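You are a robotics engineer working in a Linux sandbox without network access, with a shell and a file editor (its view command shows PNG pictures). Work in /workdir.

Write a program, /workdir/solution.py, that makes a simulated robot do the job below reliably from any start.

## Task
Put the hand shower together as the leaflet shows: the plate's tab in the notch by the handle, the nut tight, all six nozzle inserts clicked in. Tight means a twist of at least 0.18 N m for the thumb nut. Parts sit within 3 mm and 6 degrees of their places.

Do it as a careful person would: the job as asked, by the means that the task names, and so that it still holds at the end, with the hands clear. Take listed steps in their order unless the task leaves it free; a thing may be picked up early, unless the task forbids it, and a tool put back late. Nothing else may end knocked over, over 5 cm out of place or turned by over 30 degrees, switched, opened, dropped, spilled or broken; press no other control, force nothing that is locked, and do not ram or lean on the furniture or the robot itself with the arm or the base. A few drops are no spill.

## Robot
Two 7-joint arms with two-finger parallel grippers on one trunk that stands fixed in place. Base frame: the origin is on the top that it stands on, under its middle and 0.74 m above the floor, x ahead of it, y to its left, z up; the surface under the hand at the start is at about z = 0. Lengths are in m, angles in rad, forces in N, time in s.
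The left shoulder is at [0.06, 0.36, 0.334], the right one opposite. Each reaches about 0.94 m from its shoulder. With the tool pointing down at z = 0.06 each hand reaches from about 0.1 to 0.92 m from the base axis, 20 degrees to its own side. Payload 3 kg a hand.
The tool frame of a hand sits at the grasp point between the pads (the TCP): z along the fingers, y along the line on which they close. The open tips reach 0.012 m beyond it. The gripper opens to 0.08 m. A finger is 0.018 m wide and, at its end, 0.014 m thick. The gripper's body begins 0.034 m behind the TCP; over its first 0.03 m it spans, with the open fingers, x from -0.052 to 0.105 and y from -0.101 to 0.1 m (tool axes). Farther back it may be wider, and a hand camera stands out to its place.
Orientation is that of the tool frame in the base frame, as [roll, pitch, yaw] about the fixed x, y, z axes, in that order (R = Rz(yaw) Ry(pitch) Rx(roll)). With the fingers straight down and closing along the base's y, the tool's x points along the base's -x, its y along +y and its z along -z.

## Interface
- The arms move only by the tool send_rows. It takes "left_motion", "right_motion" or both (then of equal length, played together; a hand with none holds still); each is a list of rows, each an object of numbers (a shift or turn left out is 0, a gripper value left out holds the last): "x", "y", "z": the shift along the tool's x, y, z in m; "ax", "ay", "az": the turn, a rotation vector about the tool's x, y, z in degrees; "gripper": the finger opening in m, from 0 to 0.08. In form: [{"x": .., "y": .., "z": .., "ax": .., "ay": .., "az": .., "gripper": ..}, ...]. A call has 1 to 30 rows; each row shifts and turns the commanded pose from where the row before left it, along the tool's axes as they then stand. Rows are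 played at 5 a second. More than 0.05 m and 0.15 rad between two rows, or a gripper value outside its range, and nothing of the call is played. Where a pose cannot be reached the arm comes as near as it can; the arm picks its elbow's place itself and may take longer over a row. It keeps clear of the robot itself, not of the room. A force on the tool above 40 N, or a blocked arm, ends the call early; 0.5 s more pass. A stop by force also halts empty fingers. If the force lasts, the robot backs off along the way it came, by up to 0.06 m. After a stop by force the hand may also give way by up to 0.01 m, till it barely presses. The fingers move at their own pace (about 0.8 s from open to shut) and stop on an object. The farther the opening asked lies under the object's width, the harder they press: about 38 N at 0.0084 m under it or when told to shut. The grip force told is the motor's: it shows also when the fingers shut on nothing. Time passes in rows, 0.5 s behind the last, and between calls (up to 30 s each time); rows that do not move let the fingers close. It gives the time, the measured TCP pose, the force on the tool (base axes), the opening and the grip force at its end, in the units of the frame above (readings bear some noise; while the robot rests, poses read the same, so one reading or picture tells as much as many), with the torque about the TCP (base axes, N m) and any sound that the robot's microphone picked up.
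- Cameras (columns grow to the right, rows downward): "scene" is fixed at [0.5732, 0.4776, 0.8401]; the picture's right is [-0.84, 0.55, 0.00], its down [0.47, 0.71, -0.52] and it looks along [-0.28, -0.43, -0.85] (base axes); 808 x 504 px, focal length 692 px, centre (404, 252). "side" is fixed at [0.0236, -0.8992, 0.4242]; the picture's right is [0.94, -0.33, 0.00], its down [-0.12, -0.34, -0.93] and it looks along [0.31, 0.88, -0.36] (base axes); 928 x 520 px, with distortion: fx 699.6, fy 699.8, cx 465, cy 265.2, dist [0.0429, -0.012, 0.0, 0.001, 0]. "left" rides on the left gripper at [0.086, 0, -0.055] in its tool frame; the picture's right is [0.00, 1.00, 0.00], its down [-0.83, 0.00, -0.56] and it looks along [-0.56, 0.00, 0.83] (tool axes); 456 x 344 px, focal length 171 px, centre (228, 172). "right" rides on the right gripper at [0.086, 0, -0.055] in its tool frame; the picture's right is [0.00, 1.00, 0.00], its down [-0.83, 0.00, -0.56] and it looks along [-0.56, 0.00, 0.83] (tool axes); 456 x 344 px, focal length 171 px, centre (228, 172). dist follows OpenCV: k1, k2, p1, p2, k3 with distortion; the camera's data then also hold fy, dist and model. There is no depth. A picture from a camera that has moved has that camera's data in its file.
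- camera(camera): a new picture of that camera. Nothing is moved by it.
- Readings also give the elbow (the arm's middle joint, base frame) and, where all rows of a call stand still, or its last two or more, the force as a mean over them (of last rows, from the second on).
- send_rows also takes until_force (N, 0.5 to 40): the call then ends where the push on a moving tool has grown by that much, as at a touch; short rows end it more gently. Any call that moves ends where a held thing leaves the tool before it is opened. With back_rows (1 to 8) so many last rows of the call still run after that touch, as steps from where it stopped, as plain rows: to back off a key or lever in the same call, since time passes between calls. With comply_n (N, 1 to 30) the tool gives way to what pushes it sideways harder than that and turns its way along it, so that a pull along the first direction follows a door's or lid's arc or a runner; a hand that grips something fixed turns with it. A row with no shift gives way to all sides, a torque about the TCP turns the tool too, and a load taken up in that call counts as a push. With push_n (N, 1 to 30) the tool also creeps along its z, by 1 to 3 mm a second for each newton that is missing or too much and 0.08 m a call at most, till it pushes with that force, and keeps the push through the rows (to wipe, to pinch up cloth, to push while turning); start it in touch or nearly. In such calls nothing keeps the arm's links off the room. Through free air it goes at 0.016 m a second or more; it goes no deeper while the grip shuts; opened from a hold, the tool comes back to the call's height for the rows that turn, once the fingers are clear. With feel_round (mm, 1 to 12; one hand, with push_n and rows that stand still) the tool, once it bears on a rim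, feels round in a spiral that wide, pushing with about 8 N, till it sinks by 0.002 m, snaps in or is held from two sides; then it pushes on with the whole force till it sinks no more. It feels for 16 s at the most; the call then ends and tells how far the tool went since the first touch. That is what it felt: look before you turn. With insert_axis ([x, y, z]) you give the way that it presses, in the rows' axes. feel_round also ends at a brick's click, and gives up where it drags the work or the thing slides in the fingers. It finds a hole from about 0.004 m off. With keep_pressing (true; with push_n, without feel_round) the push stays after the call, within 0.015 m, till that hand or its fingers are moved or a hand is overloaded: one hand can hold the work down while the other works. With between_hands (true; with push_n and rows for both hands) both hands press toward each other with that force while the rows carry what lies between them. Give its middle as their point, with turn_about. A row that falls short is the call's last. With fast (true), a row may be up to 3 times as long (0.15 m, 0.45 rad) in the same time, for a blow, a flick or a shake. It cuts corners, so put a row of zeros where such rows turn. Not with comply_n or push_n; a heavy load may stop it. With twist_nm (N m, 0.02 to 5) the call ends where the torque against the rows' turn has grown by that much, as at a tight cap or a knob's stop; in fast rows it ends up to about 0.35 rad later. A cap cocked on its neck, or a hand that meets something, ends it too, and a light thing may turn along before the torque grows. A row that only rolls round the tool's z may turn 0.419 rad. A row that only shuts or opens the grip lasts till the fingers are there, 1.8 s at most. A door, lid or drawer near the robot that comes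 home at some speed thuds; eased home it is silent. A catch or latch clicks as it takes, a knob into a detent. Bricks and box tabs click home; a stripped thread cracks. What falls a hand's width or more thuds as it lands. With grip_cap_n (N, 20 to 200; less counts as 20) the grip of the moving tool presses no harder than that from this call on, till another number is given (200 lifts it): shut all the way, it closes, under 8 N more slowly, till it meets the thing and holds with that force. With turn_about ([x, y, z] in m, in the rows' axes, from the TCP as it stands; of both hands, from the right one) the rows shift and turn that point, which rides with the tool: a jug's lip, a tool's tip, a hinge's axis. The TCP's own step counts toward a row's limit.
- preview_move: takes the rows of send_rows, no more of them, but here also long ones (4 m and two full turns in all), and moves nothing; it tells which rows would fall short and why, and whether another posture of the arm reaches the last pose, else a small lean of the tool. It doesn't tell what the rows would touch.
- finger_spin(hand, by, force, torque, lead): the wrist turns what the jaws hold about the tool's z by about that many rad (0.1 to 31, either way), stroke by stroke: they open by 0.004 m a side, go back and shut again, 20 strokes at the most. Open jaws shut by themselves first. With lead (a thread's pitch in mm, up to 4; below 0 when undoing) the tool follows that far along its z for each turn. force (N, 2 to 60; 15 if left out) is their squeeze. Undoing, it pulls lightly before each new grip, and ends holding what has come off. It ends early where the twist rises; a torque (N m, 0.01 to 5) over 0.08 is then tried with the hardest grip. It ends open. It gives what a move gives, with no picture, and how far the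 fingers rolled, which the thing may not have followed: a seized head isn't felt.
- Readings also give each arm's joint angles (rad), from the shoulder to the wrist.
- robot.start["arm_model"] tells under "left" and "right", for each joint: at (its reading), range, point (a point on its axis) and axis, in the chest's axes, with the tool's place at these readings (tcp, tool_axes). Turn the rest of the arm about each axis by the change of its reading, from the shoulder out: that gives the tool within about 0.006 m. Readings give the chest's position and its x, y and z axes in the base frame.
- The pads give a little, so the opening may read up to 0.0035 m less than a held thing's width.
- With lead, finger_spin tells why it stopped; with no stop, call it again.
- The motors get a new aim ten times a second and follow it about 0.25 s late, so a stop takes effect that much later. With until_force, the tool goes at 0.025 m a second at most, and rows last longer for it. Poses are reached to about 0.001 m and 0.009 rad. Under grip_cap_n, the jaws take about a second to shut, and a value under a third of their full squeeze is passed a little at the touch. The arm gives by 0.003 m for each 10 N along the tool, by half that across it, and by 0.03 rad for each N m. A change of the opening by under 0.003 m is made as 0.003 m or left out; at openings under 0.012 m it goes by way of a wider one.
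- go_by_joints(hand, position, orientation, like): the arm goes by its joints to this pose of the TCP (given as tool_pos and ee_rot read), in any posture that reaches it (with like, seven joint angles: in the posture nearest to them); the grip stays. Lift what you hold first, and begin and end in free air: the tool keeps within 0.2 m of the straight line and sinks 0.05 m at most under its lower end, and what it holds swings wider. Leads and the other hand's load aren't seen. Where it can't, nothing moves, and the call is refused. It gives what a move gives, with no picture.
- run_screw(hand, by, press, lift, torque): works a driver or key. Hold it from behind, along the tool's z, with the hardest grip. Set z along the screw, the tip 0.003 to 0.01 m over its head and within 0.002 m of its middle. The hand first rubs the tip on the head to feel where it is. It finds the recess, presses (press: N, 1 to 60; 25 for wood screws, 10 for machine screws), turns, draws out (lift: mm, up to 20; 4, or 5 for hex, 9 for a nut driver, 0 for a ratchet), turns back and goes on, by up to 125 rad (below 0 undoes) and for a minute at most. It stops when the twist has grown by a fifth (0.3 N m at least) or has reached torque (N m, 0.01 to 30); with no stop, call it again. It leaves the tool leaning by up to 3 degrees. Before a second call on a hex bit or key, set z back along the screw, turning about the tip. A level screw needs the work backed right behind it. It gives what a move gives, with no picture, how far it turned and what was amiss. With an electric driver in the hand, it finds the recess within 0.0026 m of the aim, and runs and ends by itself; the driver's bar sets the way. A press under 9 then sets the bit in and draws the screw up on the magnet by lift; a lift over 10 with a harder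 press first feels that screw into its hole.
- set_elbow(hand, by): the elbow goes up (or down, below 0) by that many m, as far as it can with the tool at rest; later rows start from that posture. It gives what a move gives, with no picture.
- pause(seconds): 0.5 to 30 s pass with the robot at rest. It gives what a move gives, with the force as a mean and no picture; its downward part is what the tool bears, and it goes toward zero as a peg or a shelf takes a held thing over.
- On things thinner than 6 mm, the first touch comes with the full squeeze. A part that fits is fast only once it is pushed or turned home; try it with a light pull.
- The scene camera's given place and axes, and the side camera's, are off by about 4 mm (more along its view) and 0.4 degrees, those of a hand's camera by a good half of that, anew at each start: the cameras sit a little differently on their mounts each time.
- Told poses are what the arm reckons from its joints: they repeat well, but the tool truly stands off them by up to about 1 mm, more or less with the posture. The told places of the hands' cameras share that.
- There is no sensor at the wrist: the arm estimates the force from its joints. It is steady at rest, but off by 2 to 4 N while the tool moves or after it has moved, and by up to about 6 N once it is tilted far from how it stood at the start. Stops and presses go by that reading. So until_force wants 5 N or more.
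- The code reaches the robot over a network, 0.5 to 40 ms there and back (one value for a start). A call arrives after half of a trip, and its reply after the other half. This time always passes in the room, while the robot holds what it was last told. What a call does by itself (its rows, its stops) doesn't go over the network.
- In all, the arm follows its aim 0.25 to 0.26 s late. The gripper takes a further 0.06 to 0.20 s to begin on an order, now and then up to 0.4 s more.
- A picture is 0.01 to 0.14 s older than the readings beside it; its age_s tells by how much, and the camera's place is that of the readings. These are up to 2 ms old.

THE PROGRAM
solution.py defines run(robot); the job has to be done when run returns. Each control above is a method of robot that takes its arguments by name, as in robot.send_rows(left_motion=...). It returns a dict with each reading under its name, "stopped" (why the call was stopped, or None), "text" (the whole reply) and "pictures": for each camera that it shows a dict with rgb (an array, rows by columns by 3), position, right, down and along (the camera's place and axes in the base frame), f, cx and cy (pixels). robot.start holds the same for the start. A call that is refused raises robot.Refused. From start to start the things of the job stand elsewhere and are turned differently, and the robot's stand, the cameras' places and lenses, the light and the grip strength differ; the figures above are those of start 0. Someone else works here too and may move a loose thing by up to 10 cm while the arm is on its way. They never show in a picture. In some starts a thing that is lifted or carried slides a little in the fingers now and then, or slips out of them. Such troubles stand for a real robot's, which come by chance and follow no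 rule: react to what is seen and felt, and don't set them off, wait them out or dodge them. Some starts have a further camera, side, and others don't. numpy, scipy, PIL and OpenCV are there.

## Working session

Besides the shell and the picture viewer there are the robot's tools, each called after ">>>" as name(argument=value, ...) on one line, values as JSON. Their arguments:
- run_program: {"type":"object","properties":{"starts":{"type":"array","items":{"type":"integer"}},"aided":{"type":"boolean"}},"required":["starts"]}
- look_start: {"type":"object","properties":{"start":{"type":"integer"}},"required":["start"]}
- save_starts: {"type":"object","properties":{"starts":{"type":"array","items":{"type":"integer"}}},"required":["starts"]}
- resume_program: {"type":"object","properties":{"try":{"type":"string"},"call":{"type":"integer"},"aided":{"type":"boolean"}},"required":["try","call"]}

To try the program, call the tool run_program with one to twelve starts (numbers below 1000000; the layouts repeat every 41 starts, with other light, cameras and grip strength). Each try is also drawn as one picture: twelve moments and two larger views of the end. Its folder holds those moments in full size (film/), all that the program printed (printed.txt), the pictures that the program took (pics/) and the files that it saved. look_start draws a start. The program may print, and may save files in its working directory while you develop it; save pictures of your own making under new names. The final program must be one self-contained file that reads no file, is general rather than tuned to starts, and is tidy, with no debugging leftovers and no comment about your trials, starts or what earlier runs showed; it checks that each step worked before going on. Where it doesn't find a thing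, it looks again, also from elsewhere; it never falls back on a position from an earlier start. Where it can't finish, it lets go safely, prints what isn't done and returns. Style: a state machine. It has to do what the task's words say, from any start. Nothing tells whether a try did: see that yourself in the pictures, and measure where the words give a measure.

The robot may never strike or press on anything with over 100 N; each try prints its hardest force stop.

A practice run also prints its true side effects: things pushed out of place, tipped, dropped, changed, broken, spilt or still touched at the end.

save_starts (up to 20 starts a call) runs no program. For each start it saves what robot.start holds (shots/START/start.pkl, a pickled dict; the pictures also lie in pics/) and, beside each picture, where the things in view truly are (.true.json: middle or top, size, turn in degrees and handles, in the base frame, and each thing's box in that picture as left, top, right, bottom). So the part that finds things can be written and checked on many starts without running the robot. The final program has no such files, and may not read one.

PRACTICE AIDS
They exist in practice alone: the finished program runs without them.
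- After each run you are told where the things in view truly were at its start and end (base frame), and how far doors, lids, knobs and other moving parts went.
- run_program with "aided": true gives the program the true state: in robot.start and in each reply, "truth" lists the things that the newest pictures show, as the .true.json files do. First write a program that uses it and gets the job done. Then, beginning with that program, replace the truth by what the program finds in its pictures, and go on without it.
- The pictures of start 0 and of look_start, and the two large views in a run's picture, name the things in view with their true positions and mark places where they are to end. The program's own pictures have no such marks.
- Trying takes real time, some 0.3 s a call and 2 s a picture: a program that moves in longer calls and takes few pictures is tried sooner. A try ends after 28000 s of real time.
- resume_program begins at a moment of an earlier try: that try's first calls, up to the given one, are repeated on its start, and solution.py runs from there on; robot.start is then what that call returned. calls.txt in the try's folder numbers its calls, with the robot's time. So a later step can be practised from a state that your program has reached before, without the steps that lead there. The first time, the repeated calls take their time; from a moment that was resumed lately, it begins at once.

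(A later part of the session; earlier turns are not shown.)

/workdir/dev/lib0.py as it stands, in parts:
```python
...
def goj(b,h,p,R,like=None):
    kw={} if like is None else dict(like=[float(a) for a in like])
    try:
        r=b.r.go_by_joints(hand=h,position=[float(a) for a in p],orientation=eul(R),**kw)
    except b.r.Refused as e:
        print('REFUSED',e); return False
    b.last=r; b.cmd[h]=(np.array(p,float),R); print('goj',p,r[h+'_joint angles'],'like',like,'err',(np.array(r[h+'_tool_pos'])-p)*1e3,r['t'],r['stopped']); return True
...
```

View /workdir/dev/m.png

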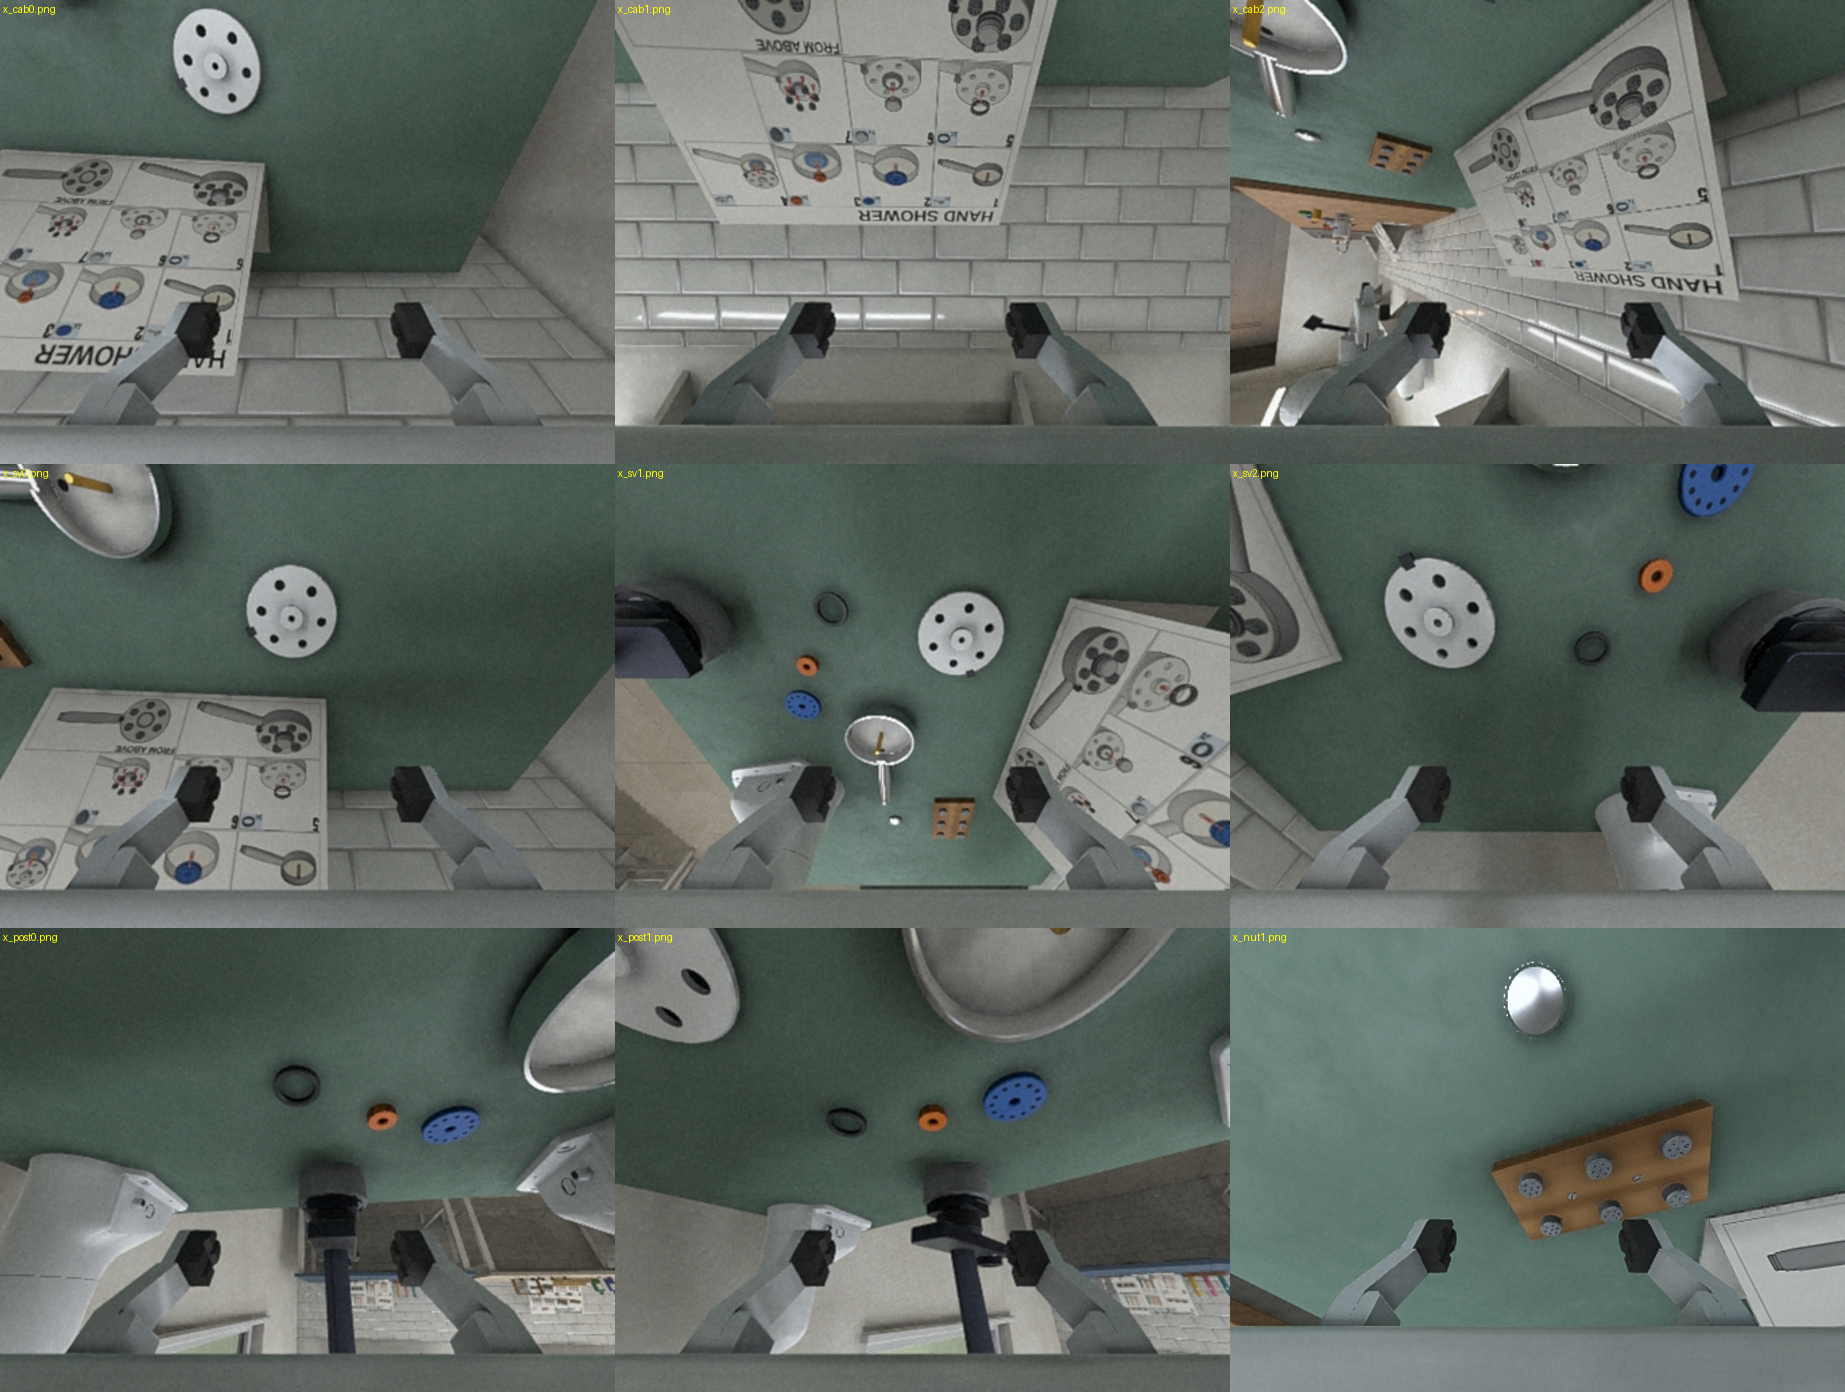

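View /workdir/dev/m2.png

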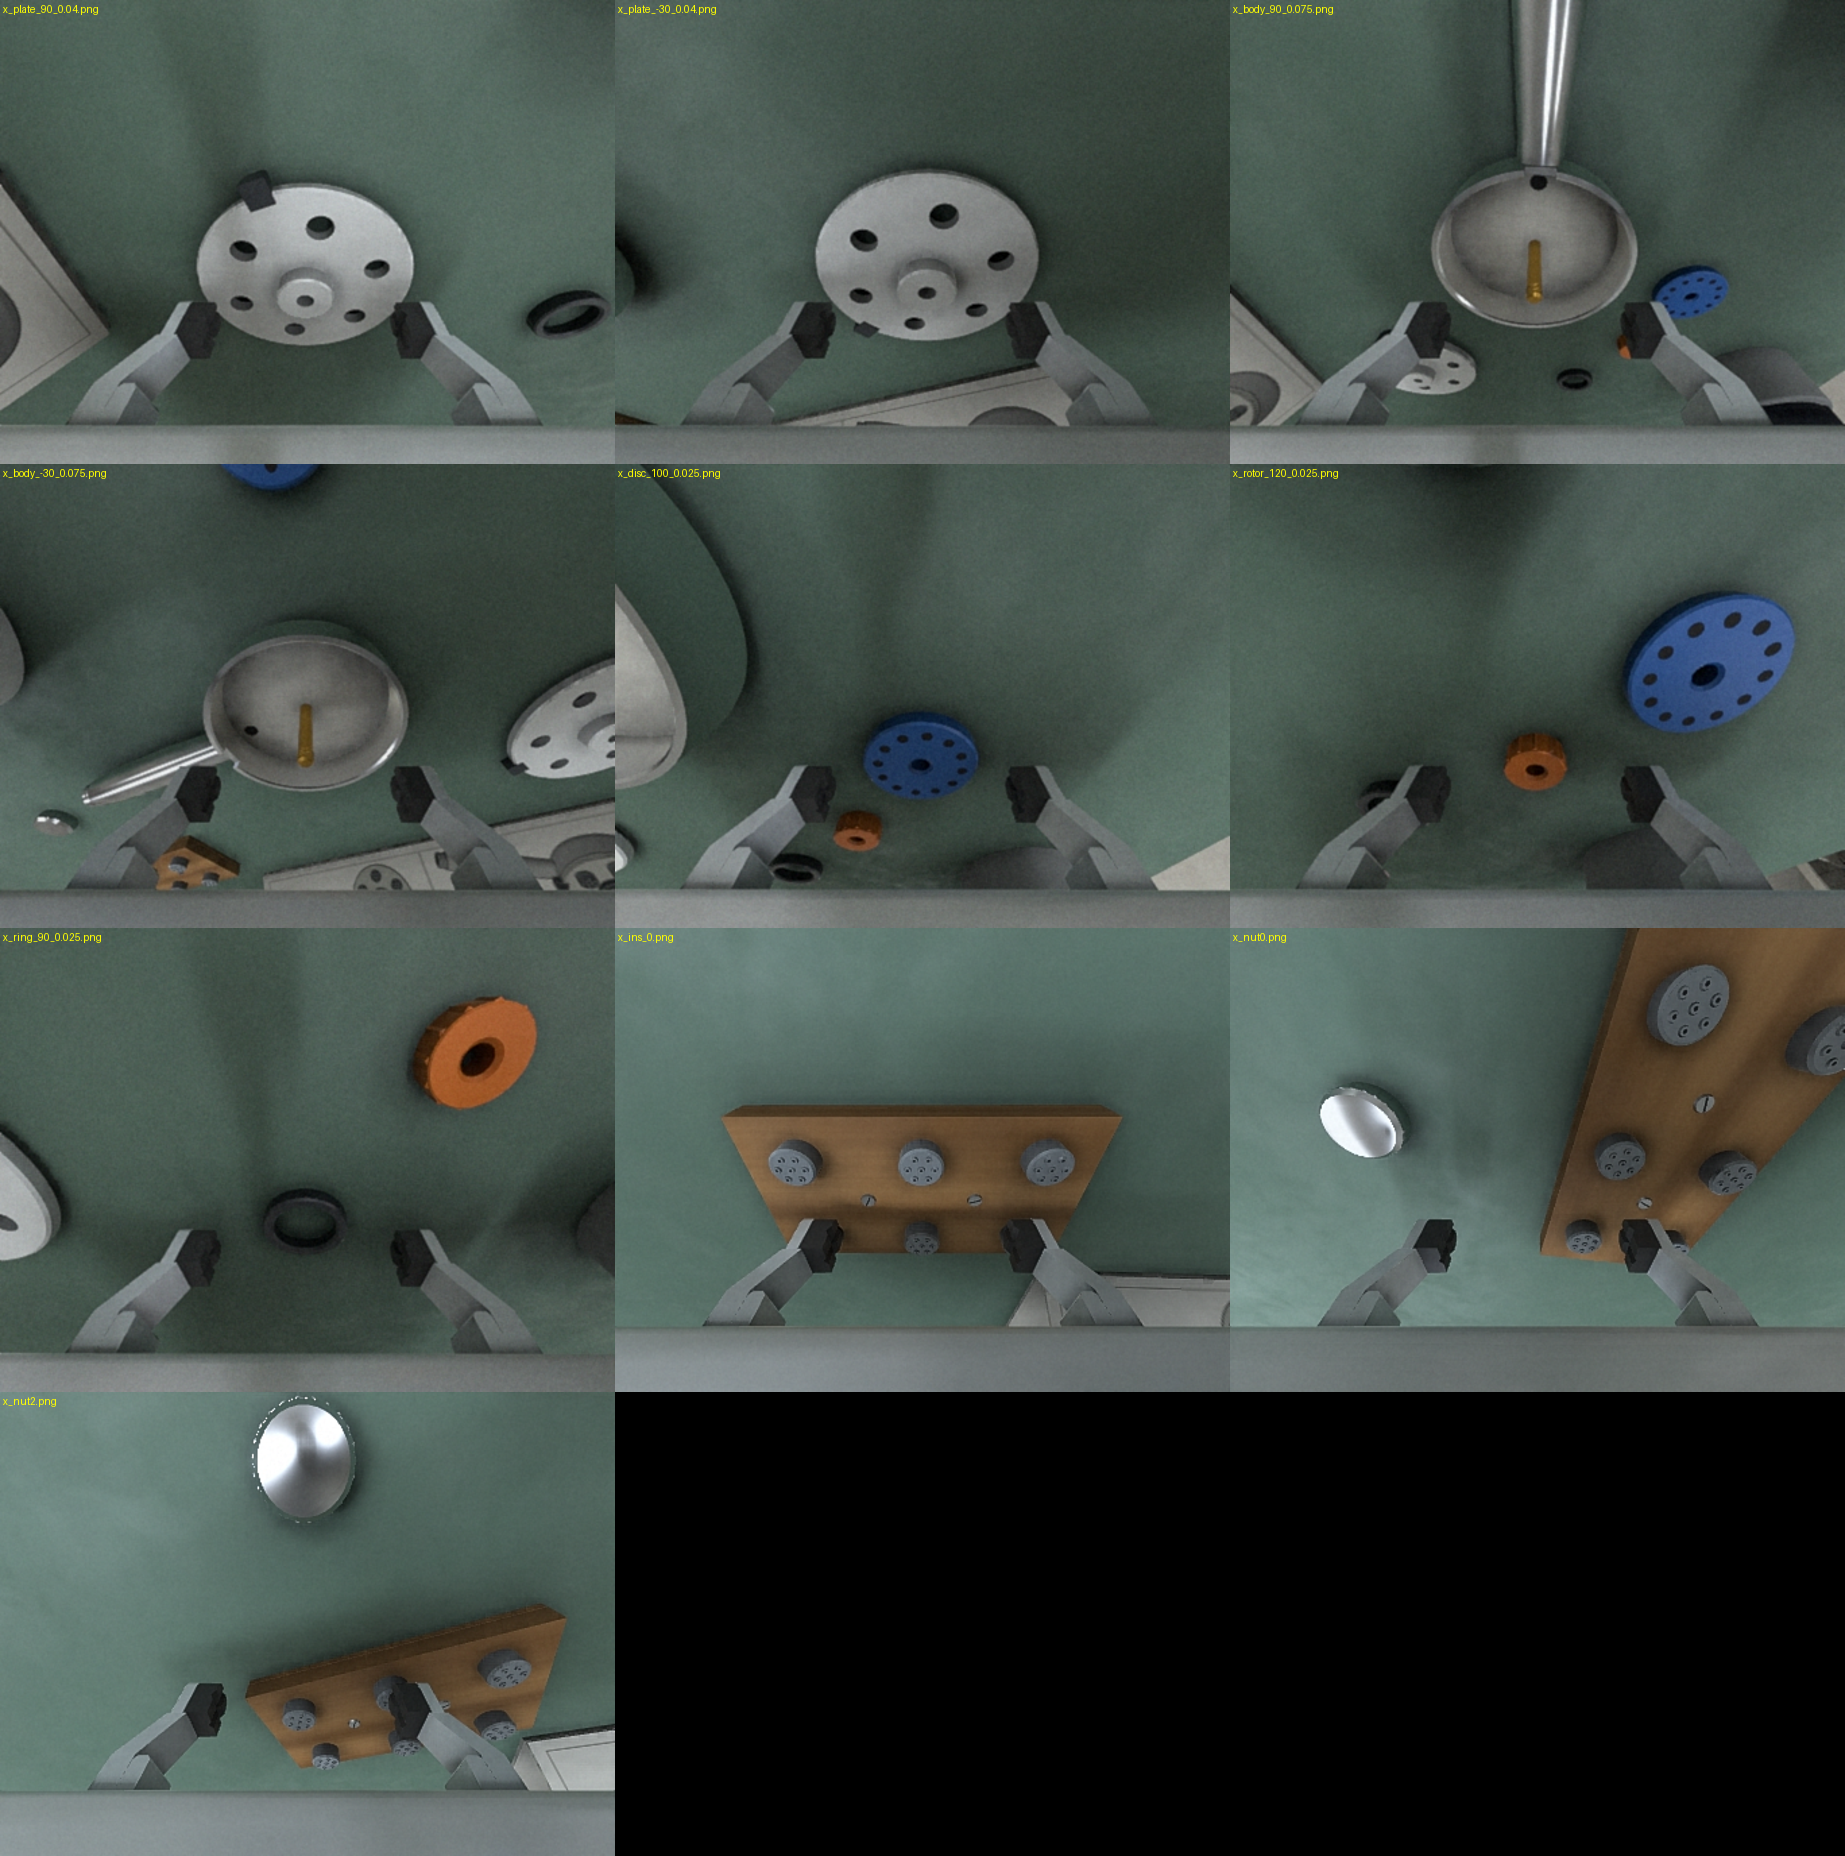

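```bash
cd /workdir; cat > dev/geo.py <<'E'
import numpy as np,pickle,cv2
from scipy.spatial.transform import Rotation as Rot
from scipy.ndimage import map_coordinates,gaussian_filter
from scipy.optimize import least_squares
from PIL import Image
np.set_printoptions(precision=3,suppress=True,linewidth=200)
def load(run): return {s['name']:s for s in pickle.load(open(f'/workdir/runs/{run}/x_shots.pkl','rb'))}
def cam(s,cal=np.zeros(6)):
    p=s['pic'];R=np.array([p['right'],p['down'],p['along']]).T
    R=Rot.from_matrix(R).as_matrix()
    return p['position']+R@cal[:3]*1e-3,R@Rot.from_rotvec(np.radians(cal[3:6])).as_matrix(),p['f']*(1+(cal[6] if len(cal)>6 else 0)),np.array([p['cx'],p['cy']])-0.5
def proj(c,X):
    Y=(X-c[0])@c[1];return Y[...,:2]/Y[...,2:]*c[2]+c[3]
def back(c,uv,z):
    d=c[1]@np.append((np.array(uv)-c[3])/c[2],1);return c[0]+d*(z-c[0][2])/d[2]
def circ(x,y,z,r,a): return np.stack([x+r*np.cos(a),y+r*np.sin(a),z+0*a],-1)
def ortho(s,cal,xy,z,half,res):
    g=np.arange(-half,half,res);X,Y=np.meshgrid(xy[0]+g,xy[1]-g)
    uv=proj(cam(s,cal),np.stack([X,Y,z+0*X],-1)).astype(np.float32)
    return cv2.remap(s['pic']['rgb'],uv[...,0],uv[...,1],cv2.INTER_CUBIC)
def edges(s,c,X,N,sign,w=2.5,ch=None):
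    img=s['pic']['rgb'].astype(float)@(np.ones(3)/3 if ch is None else np.array(ch,float))
    u=proj(c,X);T=np.cross([0,0,1],N);t=proj(c,X+1e-4*T)-u;n=np.stack([t[:,1],-t[:,0]],1);n/=np.linalg.norm(n,axis=1)[:,None]
    n*=np.sign(np.sum(n*(proj(c,X+1e-4*N)-u),1))[:,None]
    k=np.arange(-w,w+.01,.1);P=u[:,None]+k[None,:,None]*n[:,None]
    f=lambda P:map_coordinates(img,[P[...,1],P[...,0]],order=3,mode='nearest')
    g=(f(P+.5*n[:,None])-f(P-.5*n[:,None]))*sign
    i=g.argmax(1);return u+k[i][:,None]*n,n,g.max(1)
def zoom(s,cal,centre,circles,half=60,sc=7):
    c=cam(s,cal);u=proj(c,np.array(centre)).round().astype(int)
    M=np.array([[sc,0,-(u[0]-half)*sc],[0,sc,-(u[1]-half)*sc]],float)
    im=cv2.warpAffine(s['pic']['rgb'],M,(2*half*sc,2*half*sc),flags=cv2.INTER_CUBIC)
    im=(255*(im/255.)**0.75).astype(np.uint8)
    for C in circles:
        for p in proj(c,circ(*C,np.linspace(0,2*np.pi,37))):
            cv2.circle(im,tuple(((p-(u-half))*sc).round().astype(int).tolist()),1,(255,0,0),-1)
    return im
def save(ims,cols,f='/workdir/dev/m.png'):
    h=max(i.shape[0] for i in ims);w=max(i.shape[1] for i in ims);W=np.zeros((h*((len(ims)+cols-1)//cols),w*cols,3),np.uint8)
    for k,i in enumerate(ims):W[k//cols*h:k//cols*h+i.shape[0],k%cols*w:k%cols*w+i.shape[1]]=i
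    Image.fromarray(W).save(f)
E
cat > dev/t2.py <<'E'
from geo import *
S=load('007_start1')
V=[S[k] for k in S if k.startswith('plate')]
a=np.linspace(0,2*np.pi,24,endpoint=False)
# x: cal6, cx,cy,z,yaw,hole circle, hole r, R, zb, rb, rbore
x=np.r_[np.zeros(6),352,-22,7,-70,38,6.5,56,19,14,4.5]
def model(x):
    cx,cy,z,yaw,hc,hr,R,zb,rb,bore=x[6:];out=[]
    for k in range(6):
        t=np.radians(yaw+30+60*k);out.append(((cx+hc*np.cos(t))/1e3,(cy+hc*np.sin(t))/1e3,z/1e3,hr/1e3,1))
    out.append((cx/1e3,cy/1e3,z/1e3,R/1e3,-1));out.append((cx/1e3,cy/1e3,zb/1e3,bore/1e3,1));out.append((cx/1e3,cy/1e3,zb/1e3,rb/1e3,-1))
    return out
N=np.stack([np.cos(a),np.sin(a),0*a],1)
for it,w in enumerate((5,4,3,2,1.5,1.5)):
    obs=[]
    for s in V:
        c=cam(s,x[:6])
        for k,m in enumerate(model(x)):
            u,n,g=edges(s,c,circ(*m[:4],a),N,m[4],w);obs.append((s,k,u,n,g>6))
    def res(x):
        M=model(x);return np.concatenate([(np.sum((proj(cam(s,x[:6]),circ(*M[k][:4],a))-u)*n,1))[ok] for s,k,u,n,ok in obs])
    r=least_squares(res,x,loss='cauchy',f_scale=w/8);x=r.x;print(x,np.median(np.abs(r.fun)))
np.save('cal_left1.npy',x[:6])
save([zoom(s,x[:6],[.352,-.022,.01],[m[:4] for m in model(x)],90,5) for s in V],2)
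E
cd dev; python3 t2.py
```

```text
[   9.116 -154.105  217.026    0.393   -3.085    4.801  351.371  -20.389 -261.662  -76.227   39.876    6.05    58.336 -251.848   14.598    4.227] 0.5967503236504319
[ 27.183 -39.327  17.311   0.018  -7.512  11.239 352.259 -17.837 -48.643 -84.026  47.588   7.761  70.163 -37.543  17.416   5.324] 0.1704147326852284
[ 29.865 -36.463  22.78    0.017  -8.693  12.943 352.381 -18.047 -47.228 -86.081  45.615   7.49   66.577 -36.569  16.443   5.145] 0.12318663185136874
[ 30.396 -34.741  21.447   0.02   -8.9    13.248 352.408 -18.05  -44.685 -86.453  45.394   7.457  66.133 -34.064  16.281   5.116] 0.10767455827675146
[ 30.416 -32.685  20.788   0.024  -9.023  13.416 352.416 -18.097 -41.789 -86.651  44.853   7.371  65.309 -31.275  16.049   5.057] 0.1038717547552257
[ 29.839 -32.509  20.168   0.028  -8.836  13.144 352.391 -18.088 -41.216 -86.325  44.866   7.373  65.324 -30.7    16.088   5.058] 0.10193832352740222
```

View /workdir/dev/m.png

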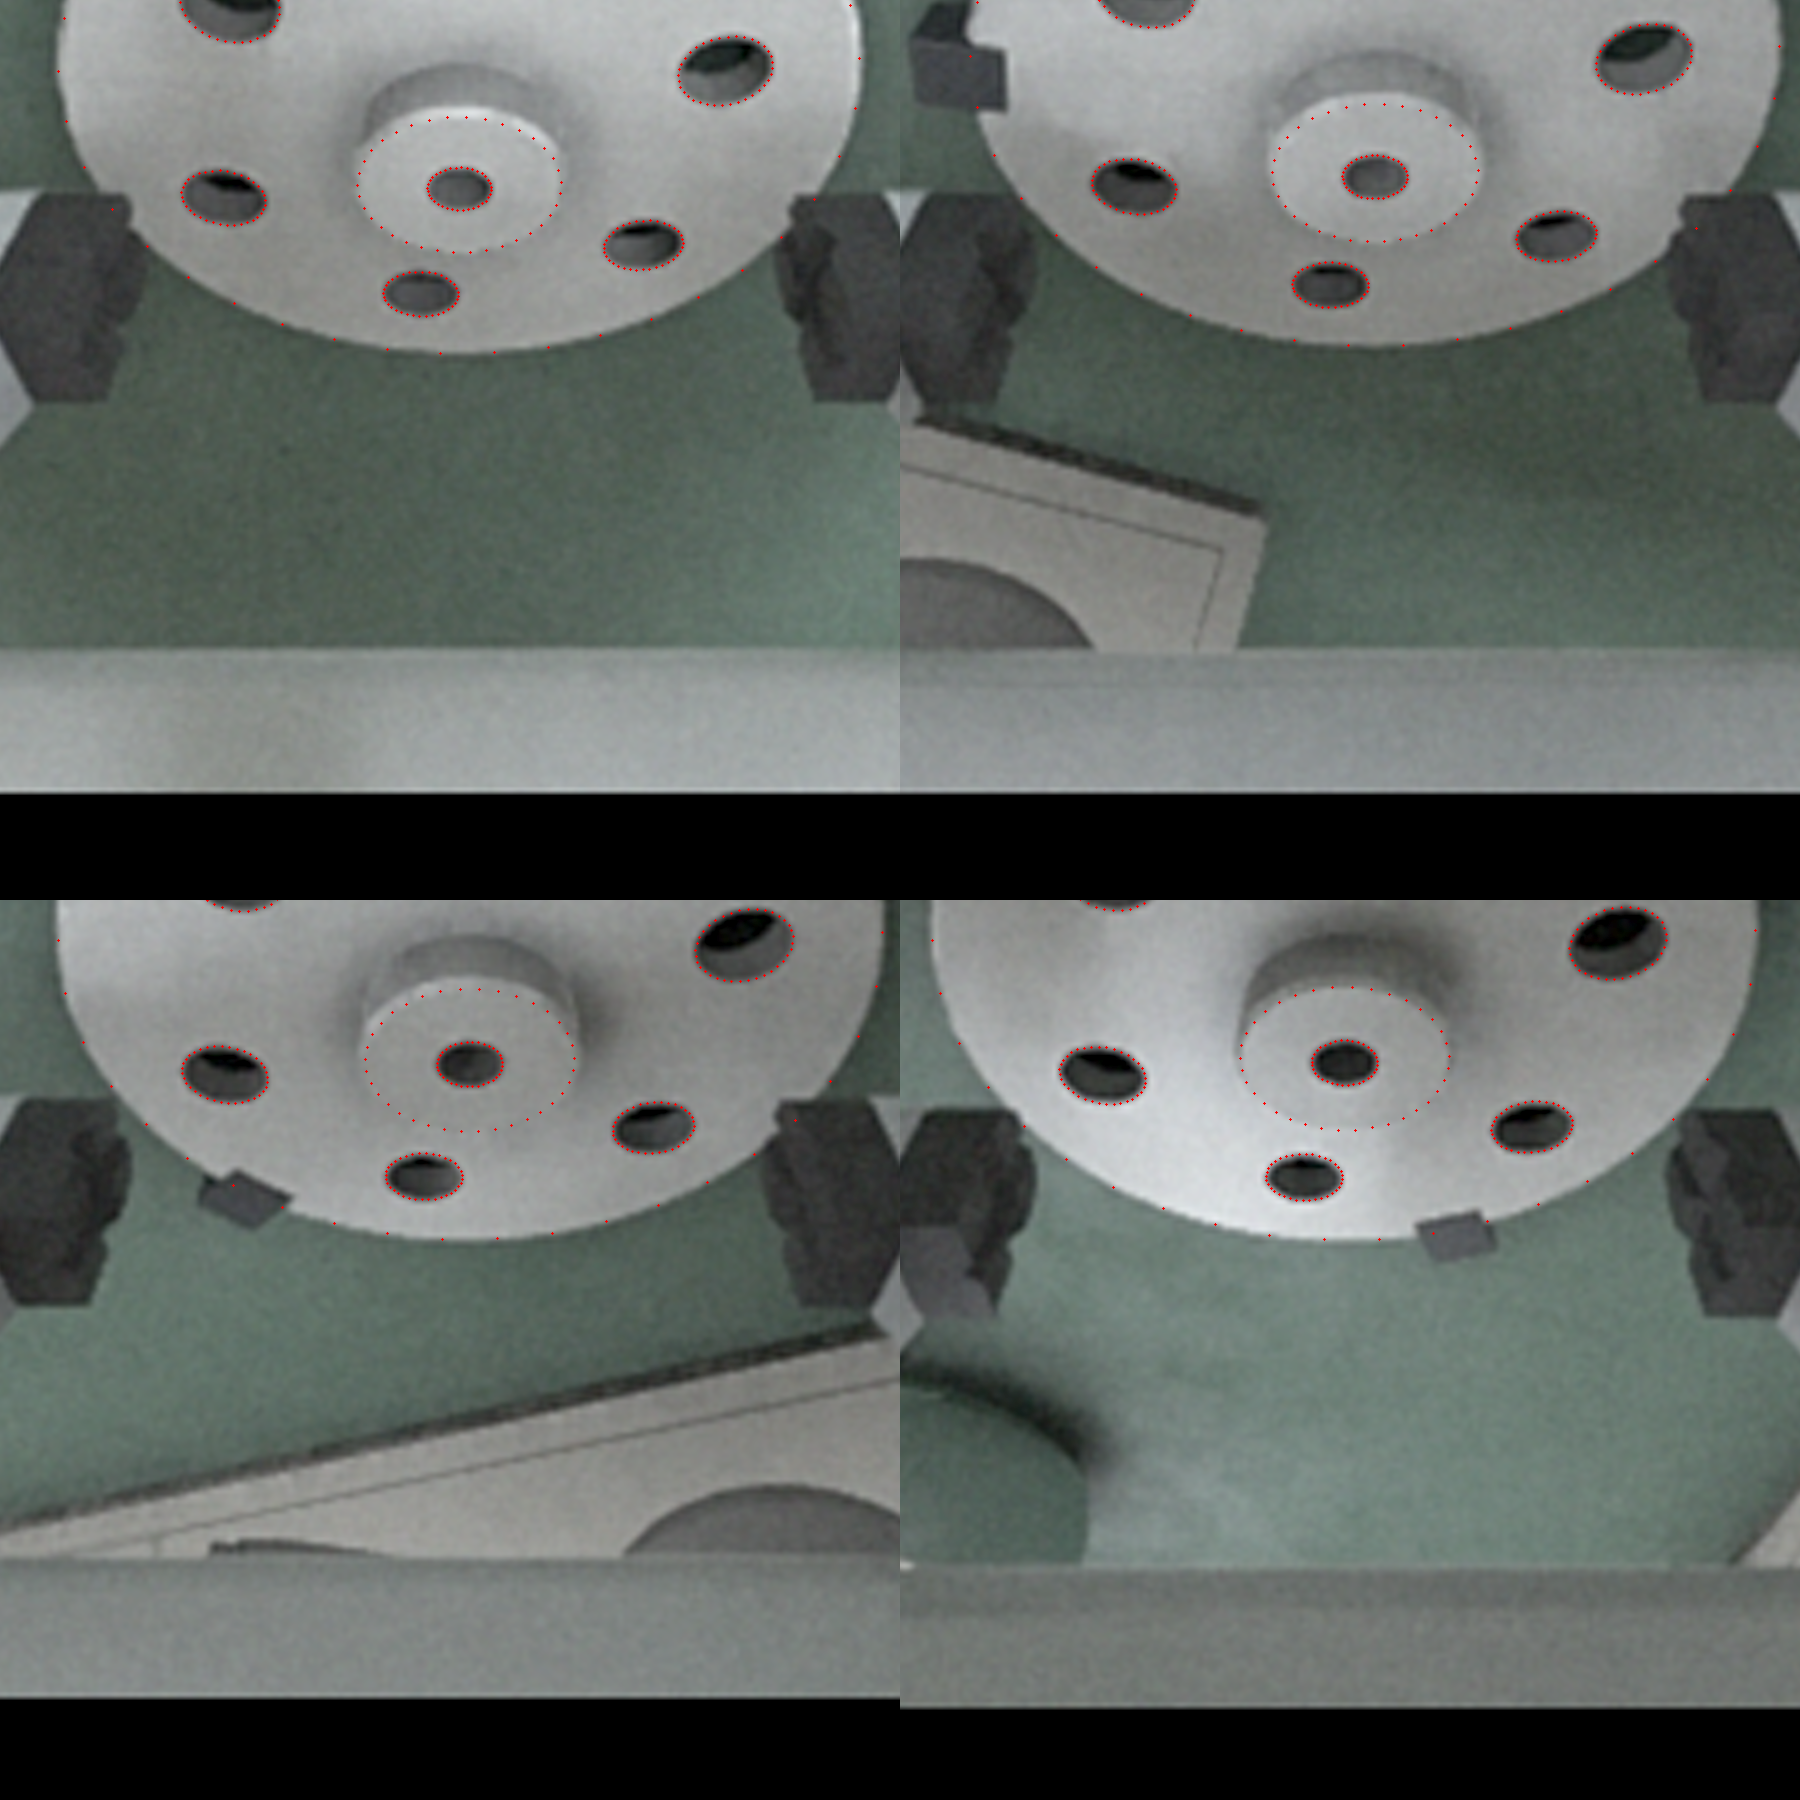

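```bash
cd /workdir/dev; python3 - <<'E'
s=open('t2.py').read()
s=s.replace("if k.startswith('plate')]","if k.startswith('plate')]+[S[k] for k in ('sv0','sv1','sv2','cab0')]")
s=s.replace("return np.concatenate([(np.sum","return np.concatenate([x[:3]/2.3*.3,x[3:6]/.25*.3]+[(np.sum")
s=s.replace("r=least_squares(res,x,loss='cauchy',f_scale=w/8)","r=least_squares(res,x,loss='soft_l1',f_scale=w/8)").replace("(5,4,3,2,1.5,1.5)","(4,3,2,1.5,1.2,1.2)")
s=s.replace("[.352,-.022,.01],[m[:4] for m in model(x)],90,5) for s in V],2)","[.352,-.022,.01],[m[:4] for m in model(x)],85,5) for s in V[:1]+V[4:7]],2)")
s+="""
for s in V:
    o=[q for q in obs if q[0] is s];M=model(x)
    A=np.concatenate([n[ok] for _,k,u,n,ok in o]);b=np.concatenate([np.sum((proj(cam(s,x[:6]),circ(*M[k][:4],a))-u)*n,1)[ok] for _,k,u,n,ok in o]);m=np.abs(b)<.8
    print(s['name'],np.linalg.lstsq(A[m],b[m],rcond=None)[0],s['pic']['age_s'],s['last']['left_tool_pos'],s['pic']['position'])
"""
open('t2.py','w').write(s)
E
python3 t2.py
```

```text
[ -0.229 -60.653  86.76    0.594   0.242  -0.151 351.297 -20.402 -98.231 -70.175  38.09    5.347  55.828 -88.259  13.819   3.813] 0.47219639565324917
[  0.287  -8.088   6.737   0.318   0.207  -0.159 351.139 -19.037  -1.288 -70.23   38.024   5.819  55.696   7.686  14.075   4.02 ] 0.24265066784076966
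[  0.328  -4.199   0.067   0.219   0.241  -0.213 351.2   -18.775   6.462 -70.196  37.963   6.105  55.757  15.267  14.018   4.169] 0.25090420374127187
[  0.317  -4.34    0.245   0.217   0.243  -0.218 351.205 -18.77    6.226 -70.192  37.965   6.118  55.779  15.054  13.978   4.184] 0.25309777576896325
[  0.333  -4.35    0.159   0.207   0.237  -0.213 351.21  -18.771   6.269 -70.204  37.987   6.121  55.76   15.123  13.934   4.191] 0.22777930031169974
[  0.32   -4.311   0.119   0.208   0.242  -0.217 351.209 -18.772   6.332 -70.195  37.983   6.122  55.778  15.186  13.924   4.189] 0.2119574632137372
plate_90_0.04 [ 0.212 -0.101] 0.039 [0.3515, -0.0222, 0.0396] [ 0.351 -0.107  0.094]
plate_30_0.04 [-0.005 -0.069] 0.033 [0.3518, -0.0222, 0.0398] [ 0.278 -0.065  0.094]
plate_-30_0.04 [-0.167  0.119] 0.039 [0.352, -0.0225, 0.0394] [0.278 0.021 0.094]
plate_-90_0.04 [-0.013 -0.044] 0.048 [0.3522, -0.0221, 0.0402] [0.352 0.064 0.095]
sv0 [0.126 0.203] 0.051 [0.3598, -0.0001, 0.25] [0.273 0.001 0.304]
sv1 [-0.028 -0.258] 0.037 [0.2997, -0.0002, 0.2499] [0.299 0.086 0.304]
sv2 [-0.255  0.122] 0.021 [0.2499, -0.0003, 0.2004] [ 0.25  -0.086  0.255]
cab0 [ 0.259 -0.106] 0.03 [0.4499, 0.1002, 0.3298] [0.364 0.1   0.384]
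```

```bash
cd /workdir/dev; sed -i 's|np.concatenate(\[x\[:3\]/2.3\*.3,|np.concatenate([np.full(30,x[13]-19),x[:3]/2.3*.3,|' t2.py; python3 t2.py | sed -n 6p; cat > t3.py <<'E'
from geo import *
S=load('007_start1');cal=np.load('cal_left1.npy')
hx,hy=.2305,-.188
b=[(hx,hy,.030,.056),(hx,hy,.004,.052),(hx,hy,.056,.002)]
ims=[zoom(S['body_90_0.075'],cal,[hx,hy,.03],b,85,5),zoom(S['body_-30_0.075'],cal,[hx,hy,.03],b,85,5),zoom(S['body_-90_0.075'],cal,[hx,hy,.03],b,85,5),zoom(S['body_-90_0.075'],cal,[hx,hy,.045],[],30,14)]
save(ims,2)
ims=[zoom(S['rotor_120_0.025'],cal,[.109,-.134,.009],[(.109,-.134,.009,.027),(.109,-.134,0,.027)],70,6),zoom(S['ring_90_0.025'],cal,[.137,-.061,.012],[(.137,-.061,.012,.014)],53,8),zoom(S['ring_90_0.025'],cal,[.186,.015,.008],[(.186,.015,.008,.0205)],42,10),zoom(S['nut0'],np.zeros(6),[.349,-.425,.023],[],53,8)]
save(ims,2,'m2.png')
E
python3 t3.py
```

```text
[  0.338  -2.184  -3.048   0.202   0.237  -0.215 351.21  -18.76   10.148 -70.199  37.987   6.121  55.761  18.999  13.934   4.192] 0.2039995885519642
```

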